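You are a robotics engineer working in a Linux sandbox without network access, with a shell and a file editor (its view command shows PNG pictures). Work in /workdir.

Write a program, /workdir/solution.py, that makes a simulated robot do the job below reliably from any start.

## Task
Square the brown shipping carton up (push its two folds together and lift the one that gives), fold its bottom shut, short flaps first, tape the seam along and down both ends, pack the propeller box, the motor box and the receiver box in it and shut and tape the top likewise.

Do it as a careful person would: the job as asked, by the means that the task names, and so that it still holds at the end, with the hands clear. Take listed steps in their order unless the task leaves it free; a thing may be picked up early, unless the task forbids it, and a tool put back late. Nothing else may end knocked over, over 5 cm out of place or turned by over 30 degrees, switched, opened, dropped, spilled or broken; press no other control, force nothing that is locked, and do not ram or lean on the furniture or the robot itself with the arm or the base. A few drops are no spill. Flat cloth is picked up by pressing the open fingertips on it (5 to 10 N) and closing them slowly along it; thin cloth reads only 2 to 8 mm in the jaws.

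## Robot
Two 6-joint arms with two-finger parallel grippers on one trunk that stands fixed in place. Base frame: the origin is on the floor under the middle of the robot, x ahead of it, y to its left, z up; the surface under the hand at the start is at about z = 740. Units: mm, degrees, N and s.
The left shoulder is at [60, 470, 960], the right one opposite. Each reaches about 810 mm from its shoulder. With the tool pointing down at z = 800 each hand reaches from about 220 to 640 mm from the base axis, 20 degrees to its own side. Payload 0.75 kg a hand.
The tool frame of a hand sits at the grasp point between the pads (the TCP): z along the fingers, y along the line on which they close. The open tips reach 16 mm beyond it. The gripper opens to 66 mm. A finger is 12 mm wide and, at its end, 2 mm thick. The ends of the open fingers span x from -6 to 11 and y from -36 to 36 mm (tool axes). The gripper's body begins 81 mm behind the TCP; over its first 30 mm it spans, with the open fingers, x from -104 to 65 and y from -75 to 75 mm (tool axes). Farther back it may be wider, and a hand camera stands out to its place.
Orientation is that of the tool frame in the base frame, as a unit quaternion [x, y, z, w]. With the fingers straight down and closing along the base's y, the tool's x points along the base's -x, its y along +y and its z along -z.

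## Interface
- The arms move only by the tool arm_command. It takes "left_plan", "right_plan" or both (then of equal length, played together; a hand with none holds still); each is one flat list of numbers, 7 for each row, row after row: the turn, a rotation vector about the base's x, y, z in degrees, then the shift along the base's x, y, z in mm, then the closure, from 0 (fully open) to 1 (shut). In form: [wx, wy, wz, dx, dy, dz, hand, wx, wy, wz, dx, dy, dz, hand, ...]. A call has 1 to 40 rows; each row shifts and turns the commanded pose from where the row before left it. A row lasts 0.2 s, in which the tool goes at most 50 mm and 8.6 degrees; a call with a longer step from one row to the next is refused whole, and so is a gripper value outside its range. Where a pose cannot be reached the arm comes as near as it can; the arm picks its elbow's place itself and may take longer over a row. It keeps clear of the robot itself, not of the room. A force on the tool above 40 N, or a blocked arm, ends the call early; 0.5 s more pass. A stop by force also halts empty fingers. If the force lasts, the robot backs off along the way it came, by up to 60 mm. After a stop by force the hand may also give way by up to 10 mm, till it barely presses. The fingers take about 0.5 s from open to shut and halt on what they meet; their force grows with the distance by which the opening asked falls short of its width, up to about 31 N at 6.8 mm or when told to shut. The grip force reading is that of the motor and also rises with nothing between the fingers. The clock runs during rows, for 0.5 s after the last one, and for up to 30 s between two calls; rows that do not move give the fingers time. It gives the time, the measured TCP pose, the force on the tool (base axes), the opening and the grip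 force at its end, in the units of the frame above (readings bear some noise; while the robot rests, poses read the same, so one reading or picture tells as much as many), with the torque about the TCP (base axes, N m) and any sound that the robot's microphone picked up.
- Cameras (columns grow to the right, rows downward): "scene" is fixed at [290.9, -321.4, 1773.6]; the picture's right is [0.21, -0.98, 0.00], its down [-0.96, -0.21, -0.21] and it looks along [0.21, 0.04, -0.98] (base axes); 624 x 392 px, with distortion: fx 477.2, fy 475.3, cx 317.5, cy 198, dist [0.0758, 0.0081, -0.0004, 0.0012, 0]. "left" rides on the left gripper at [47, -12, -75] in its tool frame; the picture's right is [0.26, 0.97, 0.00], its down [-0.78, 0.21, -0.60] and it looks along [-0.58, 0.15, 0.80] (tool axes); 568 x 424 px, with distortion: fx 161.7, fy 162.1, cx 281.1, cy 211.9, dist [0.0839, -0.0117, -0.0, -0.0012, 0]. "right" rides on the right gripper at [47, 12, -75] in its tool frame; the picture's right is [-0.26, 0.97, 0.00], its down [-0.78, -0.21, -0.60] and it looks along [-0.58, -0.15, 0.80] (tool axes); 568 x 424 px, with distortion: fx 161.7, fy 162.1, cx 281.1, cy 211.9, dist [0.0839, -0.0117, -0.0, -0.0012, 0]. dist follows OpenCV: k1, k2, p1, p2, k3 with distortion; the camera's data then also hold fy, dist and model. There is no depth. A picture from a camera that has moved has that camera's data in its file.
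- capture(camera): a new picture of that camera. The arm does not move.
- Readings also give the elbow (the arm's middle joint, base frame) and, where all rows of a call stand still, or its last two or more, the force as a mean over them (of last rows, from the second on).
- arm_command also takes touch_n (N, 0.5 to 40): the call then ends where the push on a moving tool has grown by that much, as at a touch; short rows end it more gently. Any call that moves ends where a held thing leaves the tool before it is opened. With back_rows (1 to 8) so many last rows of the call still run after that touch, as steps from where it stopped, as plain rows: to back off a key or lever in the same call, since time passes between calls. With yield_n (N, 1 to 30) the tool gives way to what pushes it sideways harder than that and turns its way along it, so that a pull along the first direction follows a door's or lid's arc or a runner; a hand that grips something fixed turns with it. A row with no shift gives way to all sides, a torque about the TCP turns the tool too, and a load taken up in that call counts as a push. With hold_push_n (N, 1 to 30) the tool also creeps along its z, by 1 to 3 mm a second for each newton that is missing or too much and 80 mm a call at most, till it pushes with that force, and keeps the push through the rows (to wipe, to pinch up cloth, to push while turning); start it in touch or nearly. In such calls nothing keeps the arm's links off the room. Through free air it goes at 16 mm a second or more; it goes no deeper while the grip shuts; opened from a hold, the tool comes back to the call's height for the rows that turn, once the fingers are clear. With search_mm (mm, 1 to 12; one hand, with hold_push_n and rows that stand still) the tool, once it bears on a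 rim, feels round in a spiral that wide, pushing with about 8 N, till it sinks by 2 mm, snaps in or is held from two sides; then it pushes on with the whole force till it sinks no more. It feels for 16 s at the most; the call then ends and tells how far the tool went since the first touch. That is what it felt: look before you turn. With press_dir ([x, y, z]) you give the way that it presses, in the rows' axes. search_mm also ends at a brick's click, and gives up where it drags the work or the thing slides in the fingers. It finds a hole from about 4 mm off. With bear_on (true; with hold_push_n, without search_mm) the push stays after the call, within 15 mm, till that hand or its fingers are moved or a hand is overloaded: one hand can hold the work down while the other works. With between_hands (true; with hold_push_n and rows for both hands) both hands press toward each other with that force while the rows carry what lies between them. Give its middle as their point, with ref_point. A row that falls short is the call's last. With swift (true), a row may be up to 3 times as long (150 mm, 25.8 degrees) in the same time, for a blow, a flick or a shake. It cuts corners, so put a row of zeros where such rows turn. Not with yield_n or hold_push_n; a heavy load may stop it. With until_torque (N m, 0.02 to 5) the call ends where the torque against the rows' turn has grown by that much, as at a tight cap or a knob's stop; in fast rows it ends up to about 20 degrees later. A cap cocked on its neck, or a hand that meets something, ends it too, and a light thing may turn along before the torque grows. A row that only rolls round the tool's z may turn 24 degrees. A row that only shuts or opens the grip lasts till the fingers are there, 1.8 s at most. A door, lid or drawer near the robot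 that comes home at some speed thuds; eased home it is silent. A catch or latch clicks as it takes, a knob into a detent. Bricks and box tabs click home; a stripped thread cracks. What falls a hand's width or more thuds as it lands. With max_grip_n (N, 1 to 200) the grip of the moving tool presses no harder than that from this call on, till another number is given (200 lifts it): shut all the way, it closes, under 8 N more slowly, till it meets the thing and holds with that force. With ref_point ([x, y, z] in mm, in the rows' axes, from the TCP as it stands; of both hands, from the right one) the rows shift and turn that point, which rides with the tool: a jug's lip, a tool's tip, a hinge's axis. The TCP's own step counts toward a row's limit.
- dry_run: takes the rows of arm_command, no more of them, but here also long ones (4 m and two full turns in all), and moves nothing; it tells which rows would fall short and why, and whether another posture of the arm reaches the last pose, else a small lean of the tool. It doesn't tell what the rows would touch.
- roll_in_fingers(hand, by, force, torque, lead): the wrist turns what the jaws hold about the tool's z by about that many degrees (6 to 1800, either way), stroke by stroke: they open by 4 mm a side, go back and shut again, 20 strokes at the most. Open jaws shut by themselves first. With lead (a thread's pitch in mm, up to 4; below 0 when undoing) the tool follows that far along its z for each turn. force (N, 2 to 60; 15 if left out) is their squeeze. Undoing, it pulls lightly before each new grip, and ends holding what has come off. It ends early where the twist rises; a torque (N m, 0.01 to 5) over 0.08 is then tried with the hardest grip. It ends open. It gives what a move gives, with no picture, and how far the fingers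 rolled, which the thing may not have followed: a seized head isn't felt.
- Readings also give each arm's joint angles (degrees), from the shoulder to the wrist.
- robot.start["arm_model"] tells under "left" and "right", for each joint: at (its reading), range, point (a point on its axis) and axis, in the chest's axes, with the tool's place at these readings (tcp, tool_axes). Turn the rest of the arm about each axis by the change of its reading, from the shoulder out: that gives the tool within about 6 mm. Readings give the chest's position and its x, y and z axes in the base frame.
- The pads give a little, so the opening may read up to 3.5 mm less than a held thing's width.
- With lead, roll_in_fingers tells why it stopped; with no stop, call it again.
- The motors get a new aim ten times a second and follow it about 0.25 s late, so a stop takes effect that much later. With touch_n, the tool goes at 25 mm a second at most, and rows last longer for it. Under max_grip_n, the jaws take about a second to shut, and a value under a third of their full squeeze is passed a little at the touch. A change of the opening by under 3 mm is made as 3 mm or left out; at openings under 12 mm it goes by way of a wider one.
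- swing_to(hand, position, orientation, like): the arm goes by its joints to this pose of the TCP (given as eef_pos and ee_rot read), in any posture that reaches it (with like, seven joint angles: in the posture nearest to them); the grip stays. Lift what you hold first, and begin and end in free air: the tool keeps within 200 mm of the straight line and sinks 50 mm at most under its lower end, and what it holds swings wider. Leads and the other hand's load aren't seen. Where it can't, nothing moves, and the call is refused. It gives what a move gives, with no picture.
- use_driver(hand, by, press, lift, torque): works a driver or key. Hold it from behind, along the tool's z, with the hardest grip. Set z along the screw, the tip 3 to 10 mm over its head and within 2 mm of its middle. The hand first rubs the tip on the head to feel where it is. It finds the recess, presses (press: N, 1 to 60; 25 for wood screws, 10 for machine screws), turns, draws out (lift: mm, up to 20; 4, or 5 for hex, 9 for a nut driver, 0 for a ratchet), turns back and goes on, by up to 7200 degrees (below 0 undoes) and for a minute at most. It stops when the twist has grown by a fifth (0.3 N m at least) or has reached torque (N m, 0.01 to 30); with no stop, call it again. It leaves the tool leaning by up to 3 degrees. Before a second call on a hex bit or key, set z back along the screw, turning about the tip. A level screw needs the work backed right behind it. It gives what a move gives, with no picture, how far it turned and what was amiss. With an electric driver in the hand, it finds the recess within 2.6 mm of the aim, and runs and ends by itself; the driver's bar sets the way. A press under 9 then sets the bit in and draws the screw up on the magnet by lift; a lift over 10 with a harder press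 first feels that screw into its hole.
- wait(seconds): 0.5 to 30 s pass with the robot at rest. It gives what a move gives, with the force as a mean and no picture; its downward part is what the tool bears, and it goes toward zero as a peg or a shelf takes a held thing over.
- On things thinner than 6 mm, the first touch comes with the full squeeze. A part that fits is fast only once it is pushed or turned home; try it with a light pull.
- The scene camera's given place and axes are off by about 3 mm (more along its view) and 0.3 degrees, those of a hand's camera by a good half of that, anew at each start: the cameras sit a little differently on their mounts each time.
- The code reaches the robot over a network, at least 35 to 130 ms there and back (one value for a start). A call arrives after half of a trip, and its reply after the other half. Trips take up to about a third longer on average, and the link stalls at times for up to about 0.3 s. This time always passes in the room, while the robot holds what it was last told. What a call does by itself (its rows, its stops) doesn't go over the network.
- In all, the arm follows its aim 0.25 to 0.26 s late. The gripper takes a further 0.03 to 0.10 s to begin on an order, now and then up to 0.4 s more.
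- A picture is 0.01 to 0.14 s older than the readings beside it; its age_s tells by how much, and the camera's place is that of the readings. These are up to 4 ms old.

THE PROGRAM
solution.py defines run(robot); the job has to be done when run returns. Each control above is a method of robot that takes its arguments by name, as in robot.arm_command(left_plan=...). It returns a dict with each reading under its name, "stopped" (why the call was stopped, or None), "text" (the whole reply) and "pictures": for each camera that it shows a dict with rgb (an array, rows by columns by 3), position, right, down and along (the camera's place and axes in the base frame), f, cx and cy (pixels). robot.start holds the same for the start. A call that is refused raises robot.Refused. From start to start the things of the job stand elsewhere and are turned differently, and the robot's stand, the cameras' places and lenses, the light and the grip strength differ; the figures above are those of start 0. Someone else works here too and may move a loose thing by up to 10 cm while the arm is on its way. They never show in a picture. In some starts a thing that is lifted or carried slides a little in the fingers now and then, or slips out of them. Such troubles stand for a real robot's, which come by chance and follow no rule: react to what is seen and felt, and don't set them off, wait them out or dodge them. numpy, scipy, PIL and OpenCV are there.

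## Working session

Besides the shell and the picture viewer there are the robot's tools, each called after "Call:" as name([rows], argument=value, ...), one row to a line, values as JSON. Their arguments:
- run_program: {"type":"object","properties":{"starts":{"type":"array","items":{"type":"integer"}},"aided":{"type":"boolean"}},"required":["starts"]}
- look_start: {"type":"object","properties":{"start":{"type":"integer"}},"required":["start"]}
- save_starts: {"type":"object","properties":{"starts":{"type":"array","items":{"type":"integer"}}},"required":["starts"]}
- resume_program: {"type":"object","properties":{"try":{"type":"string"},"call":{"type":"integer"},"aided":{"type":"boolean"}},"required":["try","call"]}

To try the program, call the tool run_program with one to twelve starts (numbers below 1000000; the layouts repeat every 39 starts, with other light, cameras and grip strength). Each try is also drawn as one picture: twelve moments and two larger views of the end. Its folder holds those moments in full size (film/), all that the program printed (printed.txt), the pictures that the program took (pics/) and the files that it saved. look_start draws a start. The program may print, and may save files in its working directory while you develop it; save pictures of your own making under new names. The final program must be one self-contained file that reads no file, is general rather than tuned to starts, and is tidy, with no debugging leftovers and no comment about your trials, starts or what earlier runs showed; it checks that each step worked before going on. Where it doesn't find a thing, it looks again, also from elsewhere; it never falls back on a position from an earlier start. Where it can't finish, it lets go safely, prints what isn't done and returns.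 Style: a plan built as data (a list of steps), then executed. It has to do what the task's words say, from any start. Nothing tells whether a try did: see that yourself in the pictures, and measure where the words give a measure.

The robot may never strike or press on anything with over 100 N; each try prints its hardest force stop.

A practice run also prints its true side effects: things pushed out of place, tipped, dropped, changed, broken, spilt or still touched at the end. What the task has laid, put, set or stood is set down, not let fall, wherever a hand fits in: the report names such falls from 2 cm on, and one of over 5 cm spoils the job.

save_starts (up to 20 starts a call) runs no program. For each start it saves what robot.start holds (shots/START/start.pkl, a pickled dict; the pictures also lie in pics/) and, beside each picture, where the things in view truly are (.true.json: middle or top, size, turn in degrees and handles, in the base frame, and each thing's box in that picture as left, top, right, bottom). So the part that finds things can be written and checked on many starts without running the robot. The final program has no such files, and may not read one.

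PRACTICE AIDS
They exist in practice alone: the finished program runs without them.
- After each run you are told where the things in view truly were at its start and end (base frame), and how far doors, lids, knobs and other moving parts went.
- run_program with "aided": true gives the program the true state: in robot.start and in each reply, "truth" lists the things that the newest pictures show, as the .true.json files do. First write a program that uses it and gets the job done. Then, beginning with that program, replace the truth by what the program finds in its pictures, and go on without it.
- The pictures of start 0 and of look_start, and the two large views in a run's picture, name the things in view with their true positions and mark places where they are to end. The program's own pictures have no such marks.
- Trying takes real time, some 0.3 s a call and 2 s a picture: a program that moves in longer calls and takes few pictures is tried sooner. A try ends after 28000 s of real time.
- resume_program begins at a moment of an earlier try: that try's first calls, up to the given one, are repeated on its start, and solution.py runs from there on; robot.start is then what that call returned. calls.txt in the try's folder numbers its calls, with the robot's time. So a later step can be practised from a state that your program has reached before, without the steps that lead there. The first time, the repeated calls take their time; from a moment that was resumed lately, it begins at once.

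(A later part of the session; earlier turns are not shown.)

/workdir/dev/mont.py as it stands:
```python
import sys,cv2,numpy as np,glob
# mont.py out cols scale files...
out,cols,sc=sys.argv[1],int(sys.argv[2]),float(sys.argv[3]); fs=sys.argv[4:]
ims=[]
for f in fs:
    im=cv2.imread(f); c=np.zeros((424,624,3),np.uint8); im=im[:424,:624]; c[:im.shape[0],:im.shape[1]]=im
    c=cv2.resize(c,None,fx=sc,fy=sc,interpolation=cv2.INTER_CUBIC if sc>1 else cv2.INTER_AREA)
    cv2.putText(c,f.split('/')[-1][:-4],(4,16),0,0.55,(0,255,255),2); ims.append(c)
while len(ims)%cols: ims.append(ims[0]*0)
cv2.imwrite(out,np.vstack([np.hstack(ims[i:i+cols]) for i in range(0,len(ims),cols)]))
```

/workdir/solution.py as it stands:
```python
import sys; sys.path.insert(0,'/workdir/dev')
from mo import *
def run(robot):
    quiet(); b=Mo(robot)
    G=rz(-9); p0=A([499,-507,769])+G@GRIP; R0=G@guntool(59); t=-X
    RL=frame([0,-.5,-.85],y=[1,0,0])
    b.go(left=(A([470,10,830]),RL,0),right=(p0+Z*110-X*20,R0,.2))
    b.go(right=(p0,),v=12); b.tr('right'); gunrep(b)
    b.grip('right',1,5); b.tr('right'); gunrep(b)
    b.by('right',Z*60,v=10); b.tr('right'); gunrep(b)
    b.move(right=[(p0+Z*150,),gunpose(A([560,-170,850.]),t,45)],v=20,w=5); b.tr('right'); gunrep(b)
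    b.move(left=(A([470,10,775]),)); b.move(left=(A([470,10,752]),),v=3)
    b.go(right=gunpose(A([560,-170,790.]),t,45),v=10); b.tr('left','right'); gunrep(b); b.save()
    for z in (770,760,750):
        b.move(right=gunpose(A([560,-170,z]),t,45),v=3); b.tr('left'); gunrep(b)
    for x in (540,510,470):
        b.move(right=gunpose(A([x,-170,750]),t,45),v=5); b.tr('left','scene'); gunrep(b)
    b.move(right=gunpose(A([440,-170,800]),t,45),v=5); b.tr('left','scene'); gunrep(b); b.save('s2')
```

Call:
run_program(starts=[25], aided=true)

```text
start 25: the program crashed; ended at 7 s after 4 calls; force stops 0; side effects: none; picture: runs/023_start25/film.png
truly, at the start (base frame, mm): brown shipping carton middle [496.0, -22.0, 742.0], turned -94.0 degrees; propeller box middle [405.0, 236.0, 757.0], turned -135.0 degrees; brown shipping carton inside top [452.0, -19.0, 828.0], turned -94.0 degrees; motor box middle [308.0, 76.0, 760.0], turned -116.0 degrees; receiver box middle [609.0, 184.0, 755.0], turned -19.0 degrees; brown shipping carton left bottom flap middle [409.0, 19.0, 749.0], turned to 0.0 degrees (shut 90.0, open 0.0); brown shipping carton front bottom flap middle [402.0, -16.0, 742.0], turned to 0.0 degrees (shut 90.0, open 0.0); brown shipping carton left wall middle [498.0, 13.0, 749.0], turned to 2.0 degrees (shut 90.0, open 0.0); brown shipping carton back bottom flap middle [391.0, -185.0, 752.0], turned to 0.0 degrees (shut 90.0, open 0.0); brown shipping carton back wall middle [485.0, -192.0, 752.0], turned to 178.0 degrees (shut 90.0, open 0.0); brown shipping carton left top flap middle [588.0, 7.0, 749.0], turned to 0.0 degrees (shut 90.0, open 0.0); brown shipping carton front top flap middle [590.0, -29.0, 742.0],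 turned to 0.0 degrees (shut 90.0, open 0.0)
truly, at the end (base frame, mm): brown shipping carton middle [496.0, -22.0, 742.0], turned -94.0 degrees; propeller box middle [405.0, 236.0, 757.0], turned -135.0 degrees; brown shipping carton inside top [452.0, -19.0, 828.0], turned -94.0 degrees; motor box middle [308.0, 76.0, 760.0], turned -116.0 degrees; receiver box middle [609.0, 184.0, 755.0], turned -19.0 degrees; brown shipping carton left wall middle [498.0, 13.0, 749.0], turned to 2.0 degrees (shut 90.0, open 0.0); brown shipping carton left bottom flap middle [409.0, 19.0, 749.0], turned to 0.0 degrees (shut 90.0, open 0.0); brown shipping carton front bottom flap middle [402.0, -16.0, 742.0], turned to 0.0 degrees (shut 90.0, open 0.0); red tape gun middle [499.0, -507.0, 769.0], turned -9.0 degrees; brown shipping carton left top flap middle [588.0, 7.0, 749.0], turned to 0.0 degrees (shut 90.0, open 0.0); brown shipping carton front top flap middle [590.0, -29.0, 742.0], turned to 0.0 degrees (shut 90.0, open 0.0); brown shipping carton back wall middle [485.0, -192.0, 752.0], turned to 178.0 degrees (shut 90.0, open 0.0); brown shipping carton back bottom flap middle [391.0, -185.0, 752.0], turned to 0.0 degrees (shut 90.0, open 0.0); brown shipping carton back top flap middle [578.0, -198.0, 752.0], turned to 0.0 degrees (shut 90.0, open 0.0); brown shipping carton right wall middle [482.0, -227.0, 745.0], turned to 2.0 degrees (shut 90.0, open 0.0); brown shipping carton right top flap middle [572.0, -233.0, 745.0], turned to -0.0 degrees (shut 90.0, open 0.0)
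truly, parts that move: brown shipping carton left bottom flap turns from 90 (shut) to 0 (open) degrees: 0 at the start, 0 to 0 on the way, 0 at the end; brown shipping carton front bottom flap turns from 90 (shut) to 0 (open) degrees: 0 at the start, 0 to 0 on the way, 0 at the end; brown shipping carton left wall turns from 90 (shut) to 0 (open) degrees: 2 at the start, 2 to 2 on the way, 2 at the end; brown shipping carton back bottom flap turns from 90 (shut) to 0 (open) degrees: 0 at the start, 0 to 0 on the way, 0 at the end; brown shipping carton back wall turns from 90 (shut) to 0 (open) degrees: 178 at the start, 178 to 178 on the way, 178 at the end; brown shipping carton left top flap turns from 90 (shut) to 0 (open) degrees: 0 at the start, 0 to 0 on the way, 0 at the end; brown shipping carton front top flap turns from 90 (shut) to 0 (open) degrees: 0 at the start, 0 to 0 on the way, 0 at the end; brown shipping carton back top flap turns from 90 (shut) to 0 (open) degrees: 0 at the start, 0 to 0 on the way, 0 at the end
Traceback (most recent call last):
  File "solution.py", line 8, in run
    b.go(right=(p0,),v=12); b.tr('right'); gunrep(b)
    ~~~~^^^^^^^^^^^^^^^^^^
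  File "/workdir/dev/mo.py", line 67, in go
    s.move(left,right,free='lr',tag=None,**kw)
    ~~~~~~^^^^^^^^^^^^^^^^^^^^^^^^^^^^^^^^^^^^
  File "/workdir/dev/mo.py", line 53, in move
    for t in np.arange(1,k+1)/k: rows[h].append(s.a[h].row(p0+t*d,Rot.from_rotvec(np.radians(rv*t)).as_matrix()@R0))
                                                ~~~~~~~~~~^^^^^^^^^^^^^^^^^^^^^^^^^^^^^^^^^^^^^^^^^^^^^^^^^^^^^^^^^
  File "/workdir/dev/mo.py", line 20, in row
    if q is None or (q<LIM[:,0]).any() or (q>LIM[:,1]).any() or abs(q-s.qg).max()>60: raise ValueError(f'{s.h} cannot reach {p} {q} from {s.qg}')
                                                                                      ^^^^^^^^^^^^^^^^^^^^^^^^^^^^^^^^^^^^^^^^^^^^^^^^^^^^^^^^^^^
ValueError: right cannot reach [ 446.3 -516.6  802.2] [  -6.2   15.3  134.8 -130.9    1.8  133.3] from [ -6.2  13.  135.1 -55.8   1.6  58.1]
```

```bash
cd /workdir; dev/L grep -v truth; d=$(ls -d runs/*|tail -1); python3 dev/mont.py v/a.png 3 .8 $(ls $d/pics/*.png | grep -v /000 |tail -9|sed '3d;5d;7d'); tail -1 $d/calls.txt
```

```text
/workdir/runs/023_start25
[7.3]  (2)  
    l p[470.5  10.4 828.2] e[ 0.5  0.4 -1.8] er[0.3 0.4 0.1] F[-1.   1.3 -5.5] T[-22 -19  15] w65.9 g0.0
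    r p[ 432.6 -516.   879.3] e[0.7 0.8 0.3] er[ 0.1 -0.1  0.4] F[ 3.5 -0.4 -0.8] T[ -7 -21   8] w53.0 g0.1
                                                ~~~~~~~~~~^^^^^^^^^^^^^^^^^^^^^^^^^^^^^^^^^^^^^^^^^^^^^^^^^^^^^^^^^
  File "/workdir/dev/mo.py", line 20, in row
    if q is None or (q<LIM[:,0]).any() or (q>LIM[:,1]).any() or abs(q-s.qg).max()>60: raise ValueError(f'{s.h} cannot reach {p} {q} from {s.qg}')
                                                                                      ^^^^^^^^^^^^^^^^^^^^^^^^^^^^^^^^^^^^^^^^^^^^^^^^^^^^^^^^^^^
ValueError: right cannot reach [ 446.3 -516.6  802.2] [  -6.2   15.3  134.8 -130.9    1.8  133.3] from [ -6.2  13.  135.1 -55.8   1.6  58.1]
4 7.3 s arm_commandTraceback (most recent call last):
  File "/workdir/dev/mont.py", line 10, in <module>
    cv2.imwrite(out,np.vstack([np.hstack(ims[i:i+cols]) for i in range(0,len(ims),cols)]))
                    ~~~~~~~~~^^^^^^^^^^^^^^^^^^^^^^^^^^^^^^^^^^^^^^^^^^^^^^^^^^^^^^^^^^^^
    return _nx.concatenate(arrs, 0, dtype=dtype, casting=casting)
           ~~~~~~~~~~~~~~~^^^^^^^^^^^^^^^^^^^^^^^^^^^^^^^^^^^^^^^
ValueError: need at least one array to concatenate
```

View /workdir/v/a.png

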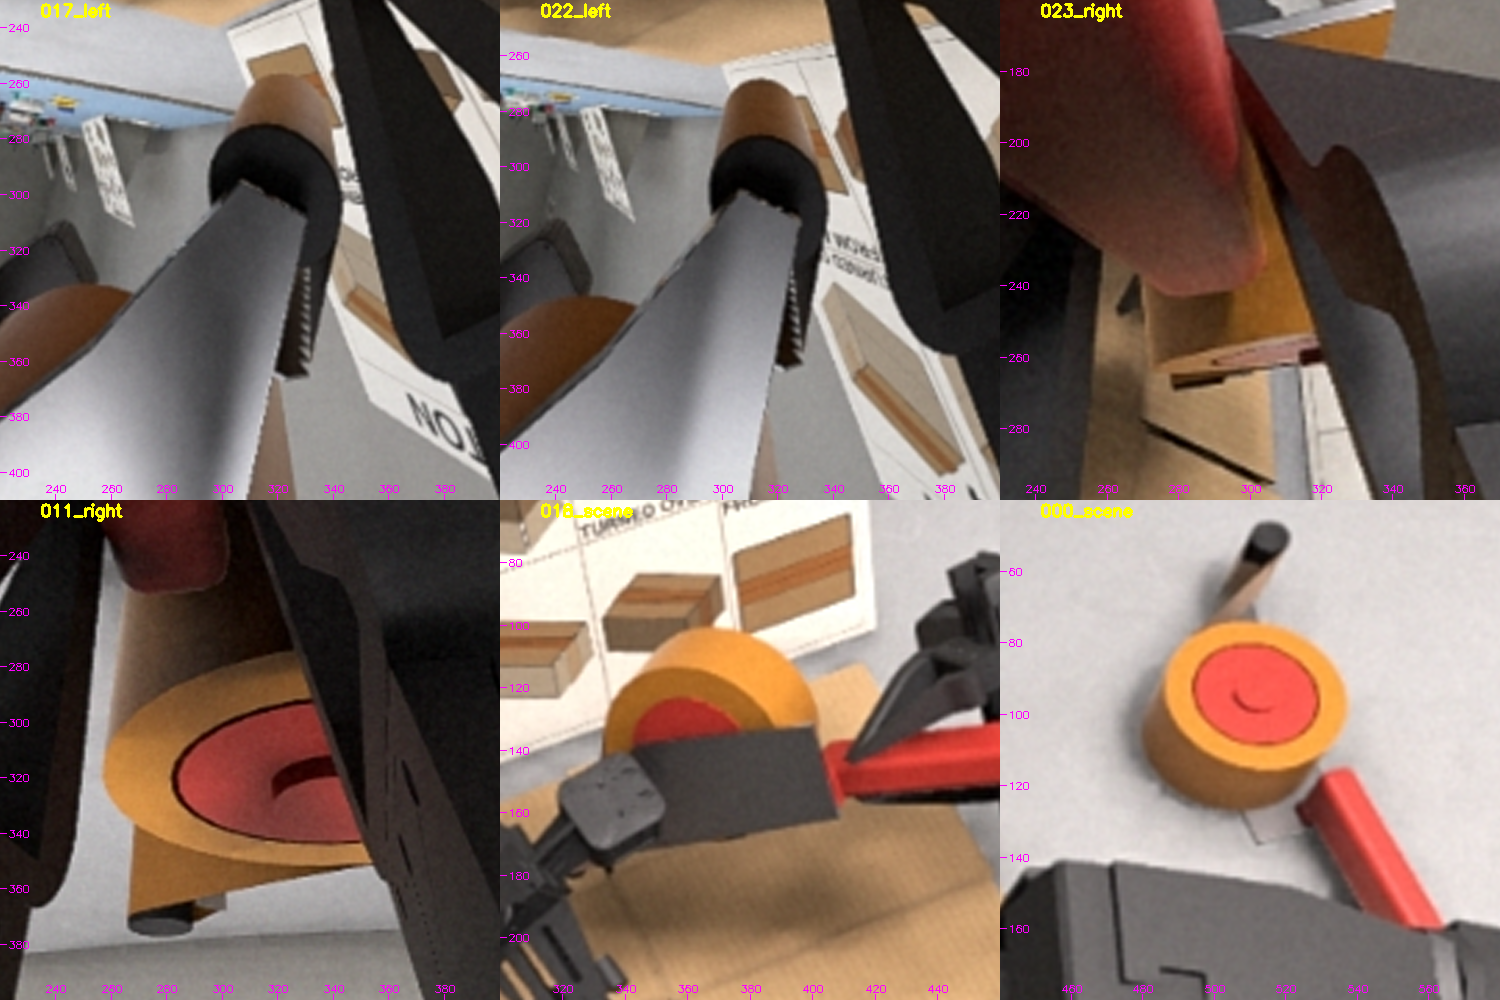

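```bash
cd /workdir; sed -i 's/R0=G@guntool(59)/R0=G@guntool(90)/; s/p0+Z\*110-X\*20/p0+Z*110/; s/b.by(.right.,Z\*60,v=10)/b.by("right",Z*170,v=15)/; s/\[(p0+Z\*150,),gunpose/[gunpose/' solution.py; rm v/a.png
```

```text
(no output)
```

Call:
run_program(starts=[25], aided=true)

```text
start 25: the program ran to its end; ended at 39 s after 36 calls; force stops 0; side effects: spares carton left is still touched; spares carton left bottom is still touched; spares gun is still touched; picture: runs/024_start25/film.png
truly, at the start (base frame, mm): brown shipping carton middle [496.0, -22.0, 742.0], turned -94.0 degrees; propeller box middle [405.0, 236.0, 757.0], turned -135.0 degrees; brown shipping carton inside top [452.0, -19.0, 828.0], turned -94.0 degrees; motor box middle [308.0, 76.0, 760.0], turned -116.0 degrees; receiver box middle [609.0, 184.0, 755.0], turned -19.0 degrees; brown shipping carton left bottom flap middle [409.0, 19.0, 749.0], turned to 0.0 degrees (shut 90.0, open 0.0); brown shipping carton front bottom flap middle [402.0, -16.0, 742.0], turned to 0.0 degrees (shut 90.0, open 0.0); brown shipping carton left wall middle [498.0, 13.0, 749.0], turned to 2.0 degrees (shut 90.0, open 0.0); brown shipping carton back bottom flap middle [391.0, -185.0, 752.0], turned to 0.0 degrees (shut 90.0, open 0.0); brown shipping carton back wall middle [485.0, -192.0, 752.0], turned to 178.0 degrees (shut 90.0, open 0.0); brown shipping carton left top flap middle [588.0, 7.0, 749.0], turned to 0.0 degrees (shut 90.0, open 0.0); brown shipping carton front top flap middle [590.0, -29.0, 742.0], turned to 0.0 degrees (shut 90.0, open 0.0)
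truly, at the end (base frame, mm): propeller box middle [405.0, 236.0, 757.0], turned -135.0 degrees; brown shipping carton inside top [455.0, -23.0, 828.0], turned -94.0 degrees; motor box middle [308.0, 76.0, 760.0], turned -116.0 degrees; receiver box middle [609.0, 184.0, 755.0], turned -19.0 degrees; brown shipping carton left wall middle [502.0, 9.0, 749.0], turned to 2.0 degrees (shut 90.0, open 0.0); brown shipping carton left bottom flap middle [412.0, 15.0, 748.0], turned to 0.3 degrees (shut 90.0, open 0.0); brown shipping carton front bottom flap middle [406.0, -20.0, 742.0], turned to 0.0 degrees (shut 90.0, open 0.0); red tape gun middle [381.0, -161.0, 932.0], turned 9.0 degrees; brown shipping carton left top flap middle [592.0, 3.0, 749.0], turned to 0.0 degrees (shut 90.0, open 0.0); brown shipping carton front top flap middle [593.0, -32.0, 742.0], turned to 0.0 degrees (shut 90.0, open 0.0); brown shipping carton back wall middle [488.0, -195.0, 752.0], turned to 178.0 degrees (shut 90.0, open 0.0); brown shipping carton back bottom flap middle [394.0, -189.0, 752.0], turned to 0.0 degrees (shut 90.0, open 0.0); brown shipping carton back top flap middle [582.0, -202.0, 751.0], turned to 0.4 degrees (shut 90.0, open 0.0); leaflet middle [750.0, -143.0, 873.0], turned -94.0 degrees
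truly, parts that move: brown shipping carton left bottom flap turns from 90 (shut) to 0 (open) degrees: 0 at the start, 0 to 0.3 on the way, 0.3 at the end; brown shipping carton front bottom flap turns from 90 (shut) to 0 (open) degrees: 0 at the start, 0 to 0 on the way, 0 at the end; brown shipping carton left wall turns from 90 (shut) to 0 (open) degrees: 2 at the start, 2 to 2 on the way, 2 at the end; brown shipping carton back bottom flap turns from 90 (shut) to 0 (open) degrees: 0 at the start, 0 to 0 on the way, 0 at the end; brown shipping carton back wall turns from 90 (shut) to 0 (open) degrees: 178 at the start, 178 to 178 on the way, 178 at the end; brown shipping carton left top flap turns from 90 (shut) to 0 (open) degrees: 0 at the start, 0 to 0 on the way, 0 at the end; brown shipping carton front top flap turns from 90 (shut) to 0 (open) degrees: 0 at the start, 0 to 0 on the way, 0 at the end; brown shipping carton back top flap turns from 90 (shut) to 0 (open) degrees: 0 at the start, 0 to 0.5 on the way, 0.4 at the end
```

```bash
cd /workdir; dev/L grep -v truth; d=$(ls -d runs/*|tail -1); python3 dev/mont.py v/a.png 3 .8 $(ls $d/pics/*.png | grep -v /000 |tail -9|sed '3d;5d;7d'); tail -1 $d/calls.txt
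```

```text
/workdir/runs/024_start25
[6.9]  (2)  
    l p[471.   10.9 828.5] e[ 1.   0.9 -1.5] er[0.4 0.1 0.1] F[-2.5  1.7 -4.3] T[-20 -12  14] w65.9 g0.1
    r p[ 453.6 -516.5  879.5] e[1.7 0.3 0.5] er[-0.1 -0.2  0.2] F[-4.9  0.3  1.6] T[-3 19  8] w53.0 g0.0
[9.4]  (0)   r p[ 450.8 -515.4  768.1] e[-1.1  1.4 -0.9] er[ 0.1 -0.   0.1] F[ 1.2 -0.1  4.1] T[ 4 22 -2] w53.0 g0.1
    roller [ 631.5 -577.9  769. ] axis [  0.  -0. 100.] psi 79 tcp in gun [-46.4 -15.4  -0.9] slip [ 0.2 33.  -0.4]
[11.3] grip   r p[ 450.5 -515.7  767.1] e[-1.4  1.1 -1.9] er[ 0.3 -0.1 -0.2] F[1.8 0.1 6. ] T[-2 13  0] w23.0 g22.5
    roller [ 631.  -579.6  769. ] axis [  0.  -0. 100.] psi 79 tcp in gun [-47.2 -17.9  -1.9] slip [ 0.2 32.9  0.6]
[14.4]    r p[ 450.4 -518.1  932.1] e[-1.5 -1.3 -6.9] er[-0.   0.9  0.1] F[  2.7  -1.1 -10.2] T[-2  8 -3] w21.8 g23.2
    roller [ 598.8 -562.   806.3] axis [66.  1. 75.] psi 93 tcp in gun [-55.1 -17.   -2.2] slip [ 5.8 -6.9 -4.2]
[18.6]    r p[ 447.2 -169.4 1000. ] e[-4.6  0.6 -5.6] er[-0.5  1.8 -0. ] F[-0.9 -1.   1.3] T[-2 32 22] w21.8 g23.3
    roller [ 568.  -144.5  842.9] axis [ 14. -99.  -3.] psi 42 tcp in gun [-55.3 -16.    2.4] slip [ 3.8 -7.5 -4.7]
[19.6]    l p[470.1  10.  777.8] e[0.1 0.  2.8] er[0.1 0.  0.1] F[ 2.3 -0.9  3.7] T[ 15  14 -12] w65.9 g0.1
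[21.8]    l p[472.8   5.8 763. ] e[ 2.8 -4.2 11. ] er[-0.9 -0.7 -0.1] F[-5.   5.4  9.9] T[ 19  26 -26] w65.9 g0.1
[24.7]  (1)   r p[ 452.4 -170.   943.9] e[ 0.6  0.  -1.7] er[ 0.4  1.  -0.4] F[-1.7  0.7 -6.7] T[-18  35 -15] w21.8 g22.8
    roller [ 575.9 -145.4  789.9] axis [ 14. -99.  -3.] psi 41 tcp in gun [-54.6 -17.3   2. ] slip [ 4.6 -7.1 -4.7]
[26.8]    r p[ 451.4 -171.7  923.8] e[-0.4 -1.7 -1.8] er[-0.1  0.3 -0.2] F[ 0.6 -0.4  0.9] T[-24  34  -5] w21.8 g22.9
    roller [ 574.9 -145.5  770. ] axis [ 15. -99.  -3.] psi 41 tcp in gun [-54.7 -17.4   2.1] slip [ 4.5 -7.9 -4. ]
[28.4]    r p[ 451.5 -170.6  915.6] e[-0.3 -0.6  0. ] er[-0.5 -1.1  0.4] F[-1.2 -1.5  2. ] T[-10  -1   6] w21.8 g23.3
    roller [ 578.1 -145.7  764.7] axis [ 16. -99.  -2.] psi 40 tcp in gun [-54.2 -17.    1.9] slip [ 4.6 -7.5 -4.1]
[29.9]    r p[ 452.  -168.7  909.7] e[0.2 1.3 4.1] er[-0.8 -2.8  0.9] F[-1.7 -0.4  5.2] T[-30 -35  -7] w21.8 g23.1
    roller [ 586.  -143.   765.4] axis [ 16. -99.  -2.] psi 37 tcp in gun [-54.4 -17.6   2. ] slip [ 3.8 -7.3 -5. ]
[31.3]    r p[ 434.1 -169.4  908.9] e[2.3 0.6 3.3] er[-0.7 -2.7  0.7] F[ 8.1  2.4 -5.4] T[-13 -32   0] w21.8 g23.1
    roller [ 568.  -143.   764.4] axis [ 16. -99.  -2.] psi 37 tcp in gun [-54.5 -17.5   2.7] slip [ 3.9 -7.5 -5.2]
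[33.2]    r p[ 402.9 -170.1  909.1] e[ 1.1 -0.1  3.5] er[-0.7 -2.6  0.6] F[ 7.6  2.6 -5.7] T[-25 -22  -3] w21.8 g23.1
    roller [ 537.2 -143.8  766.2] axis [ 16. -99.  -2.] psi 37 tcp in gun [-53.5 -17.1   2.5] slip [ 4.  -7.5 -5.8]
[35.5]    r p[ 364.  -169.2  909.6] e[2.2 0.8 4. ] er[-0.8 -2.4  0.6] F[ 7.2  2.9 -7. ] T[-25 -15   2] w21.8 g23.2
    roller [ 498.1 -145.   765.3] axis [ 14. -99.  -2.] psi 37 tcp in gun [-54.2 -17.7   2.1] slip [ 3.6 -7.  -5.4]
[38.6]    r p[ 329.8 -170.8  954.3] e[-2.  -0.8 -1.3] er[-0.6  0.3  0. ] F[  8.1   5.  -10.1] T[20 24  7] w21.8 g23.0
    roller [ 454.3 -147.7  801.5] axis [ 15. -99.  -2.] psi 41 tcp in gun [-54.1 -17.    1.7] slip [ 4.7 -7.3 -4.7]
36 38.7 s capture
```

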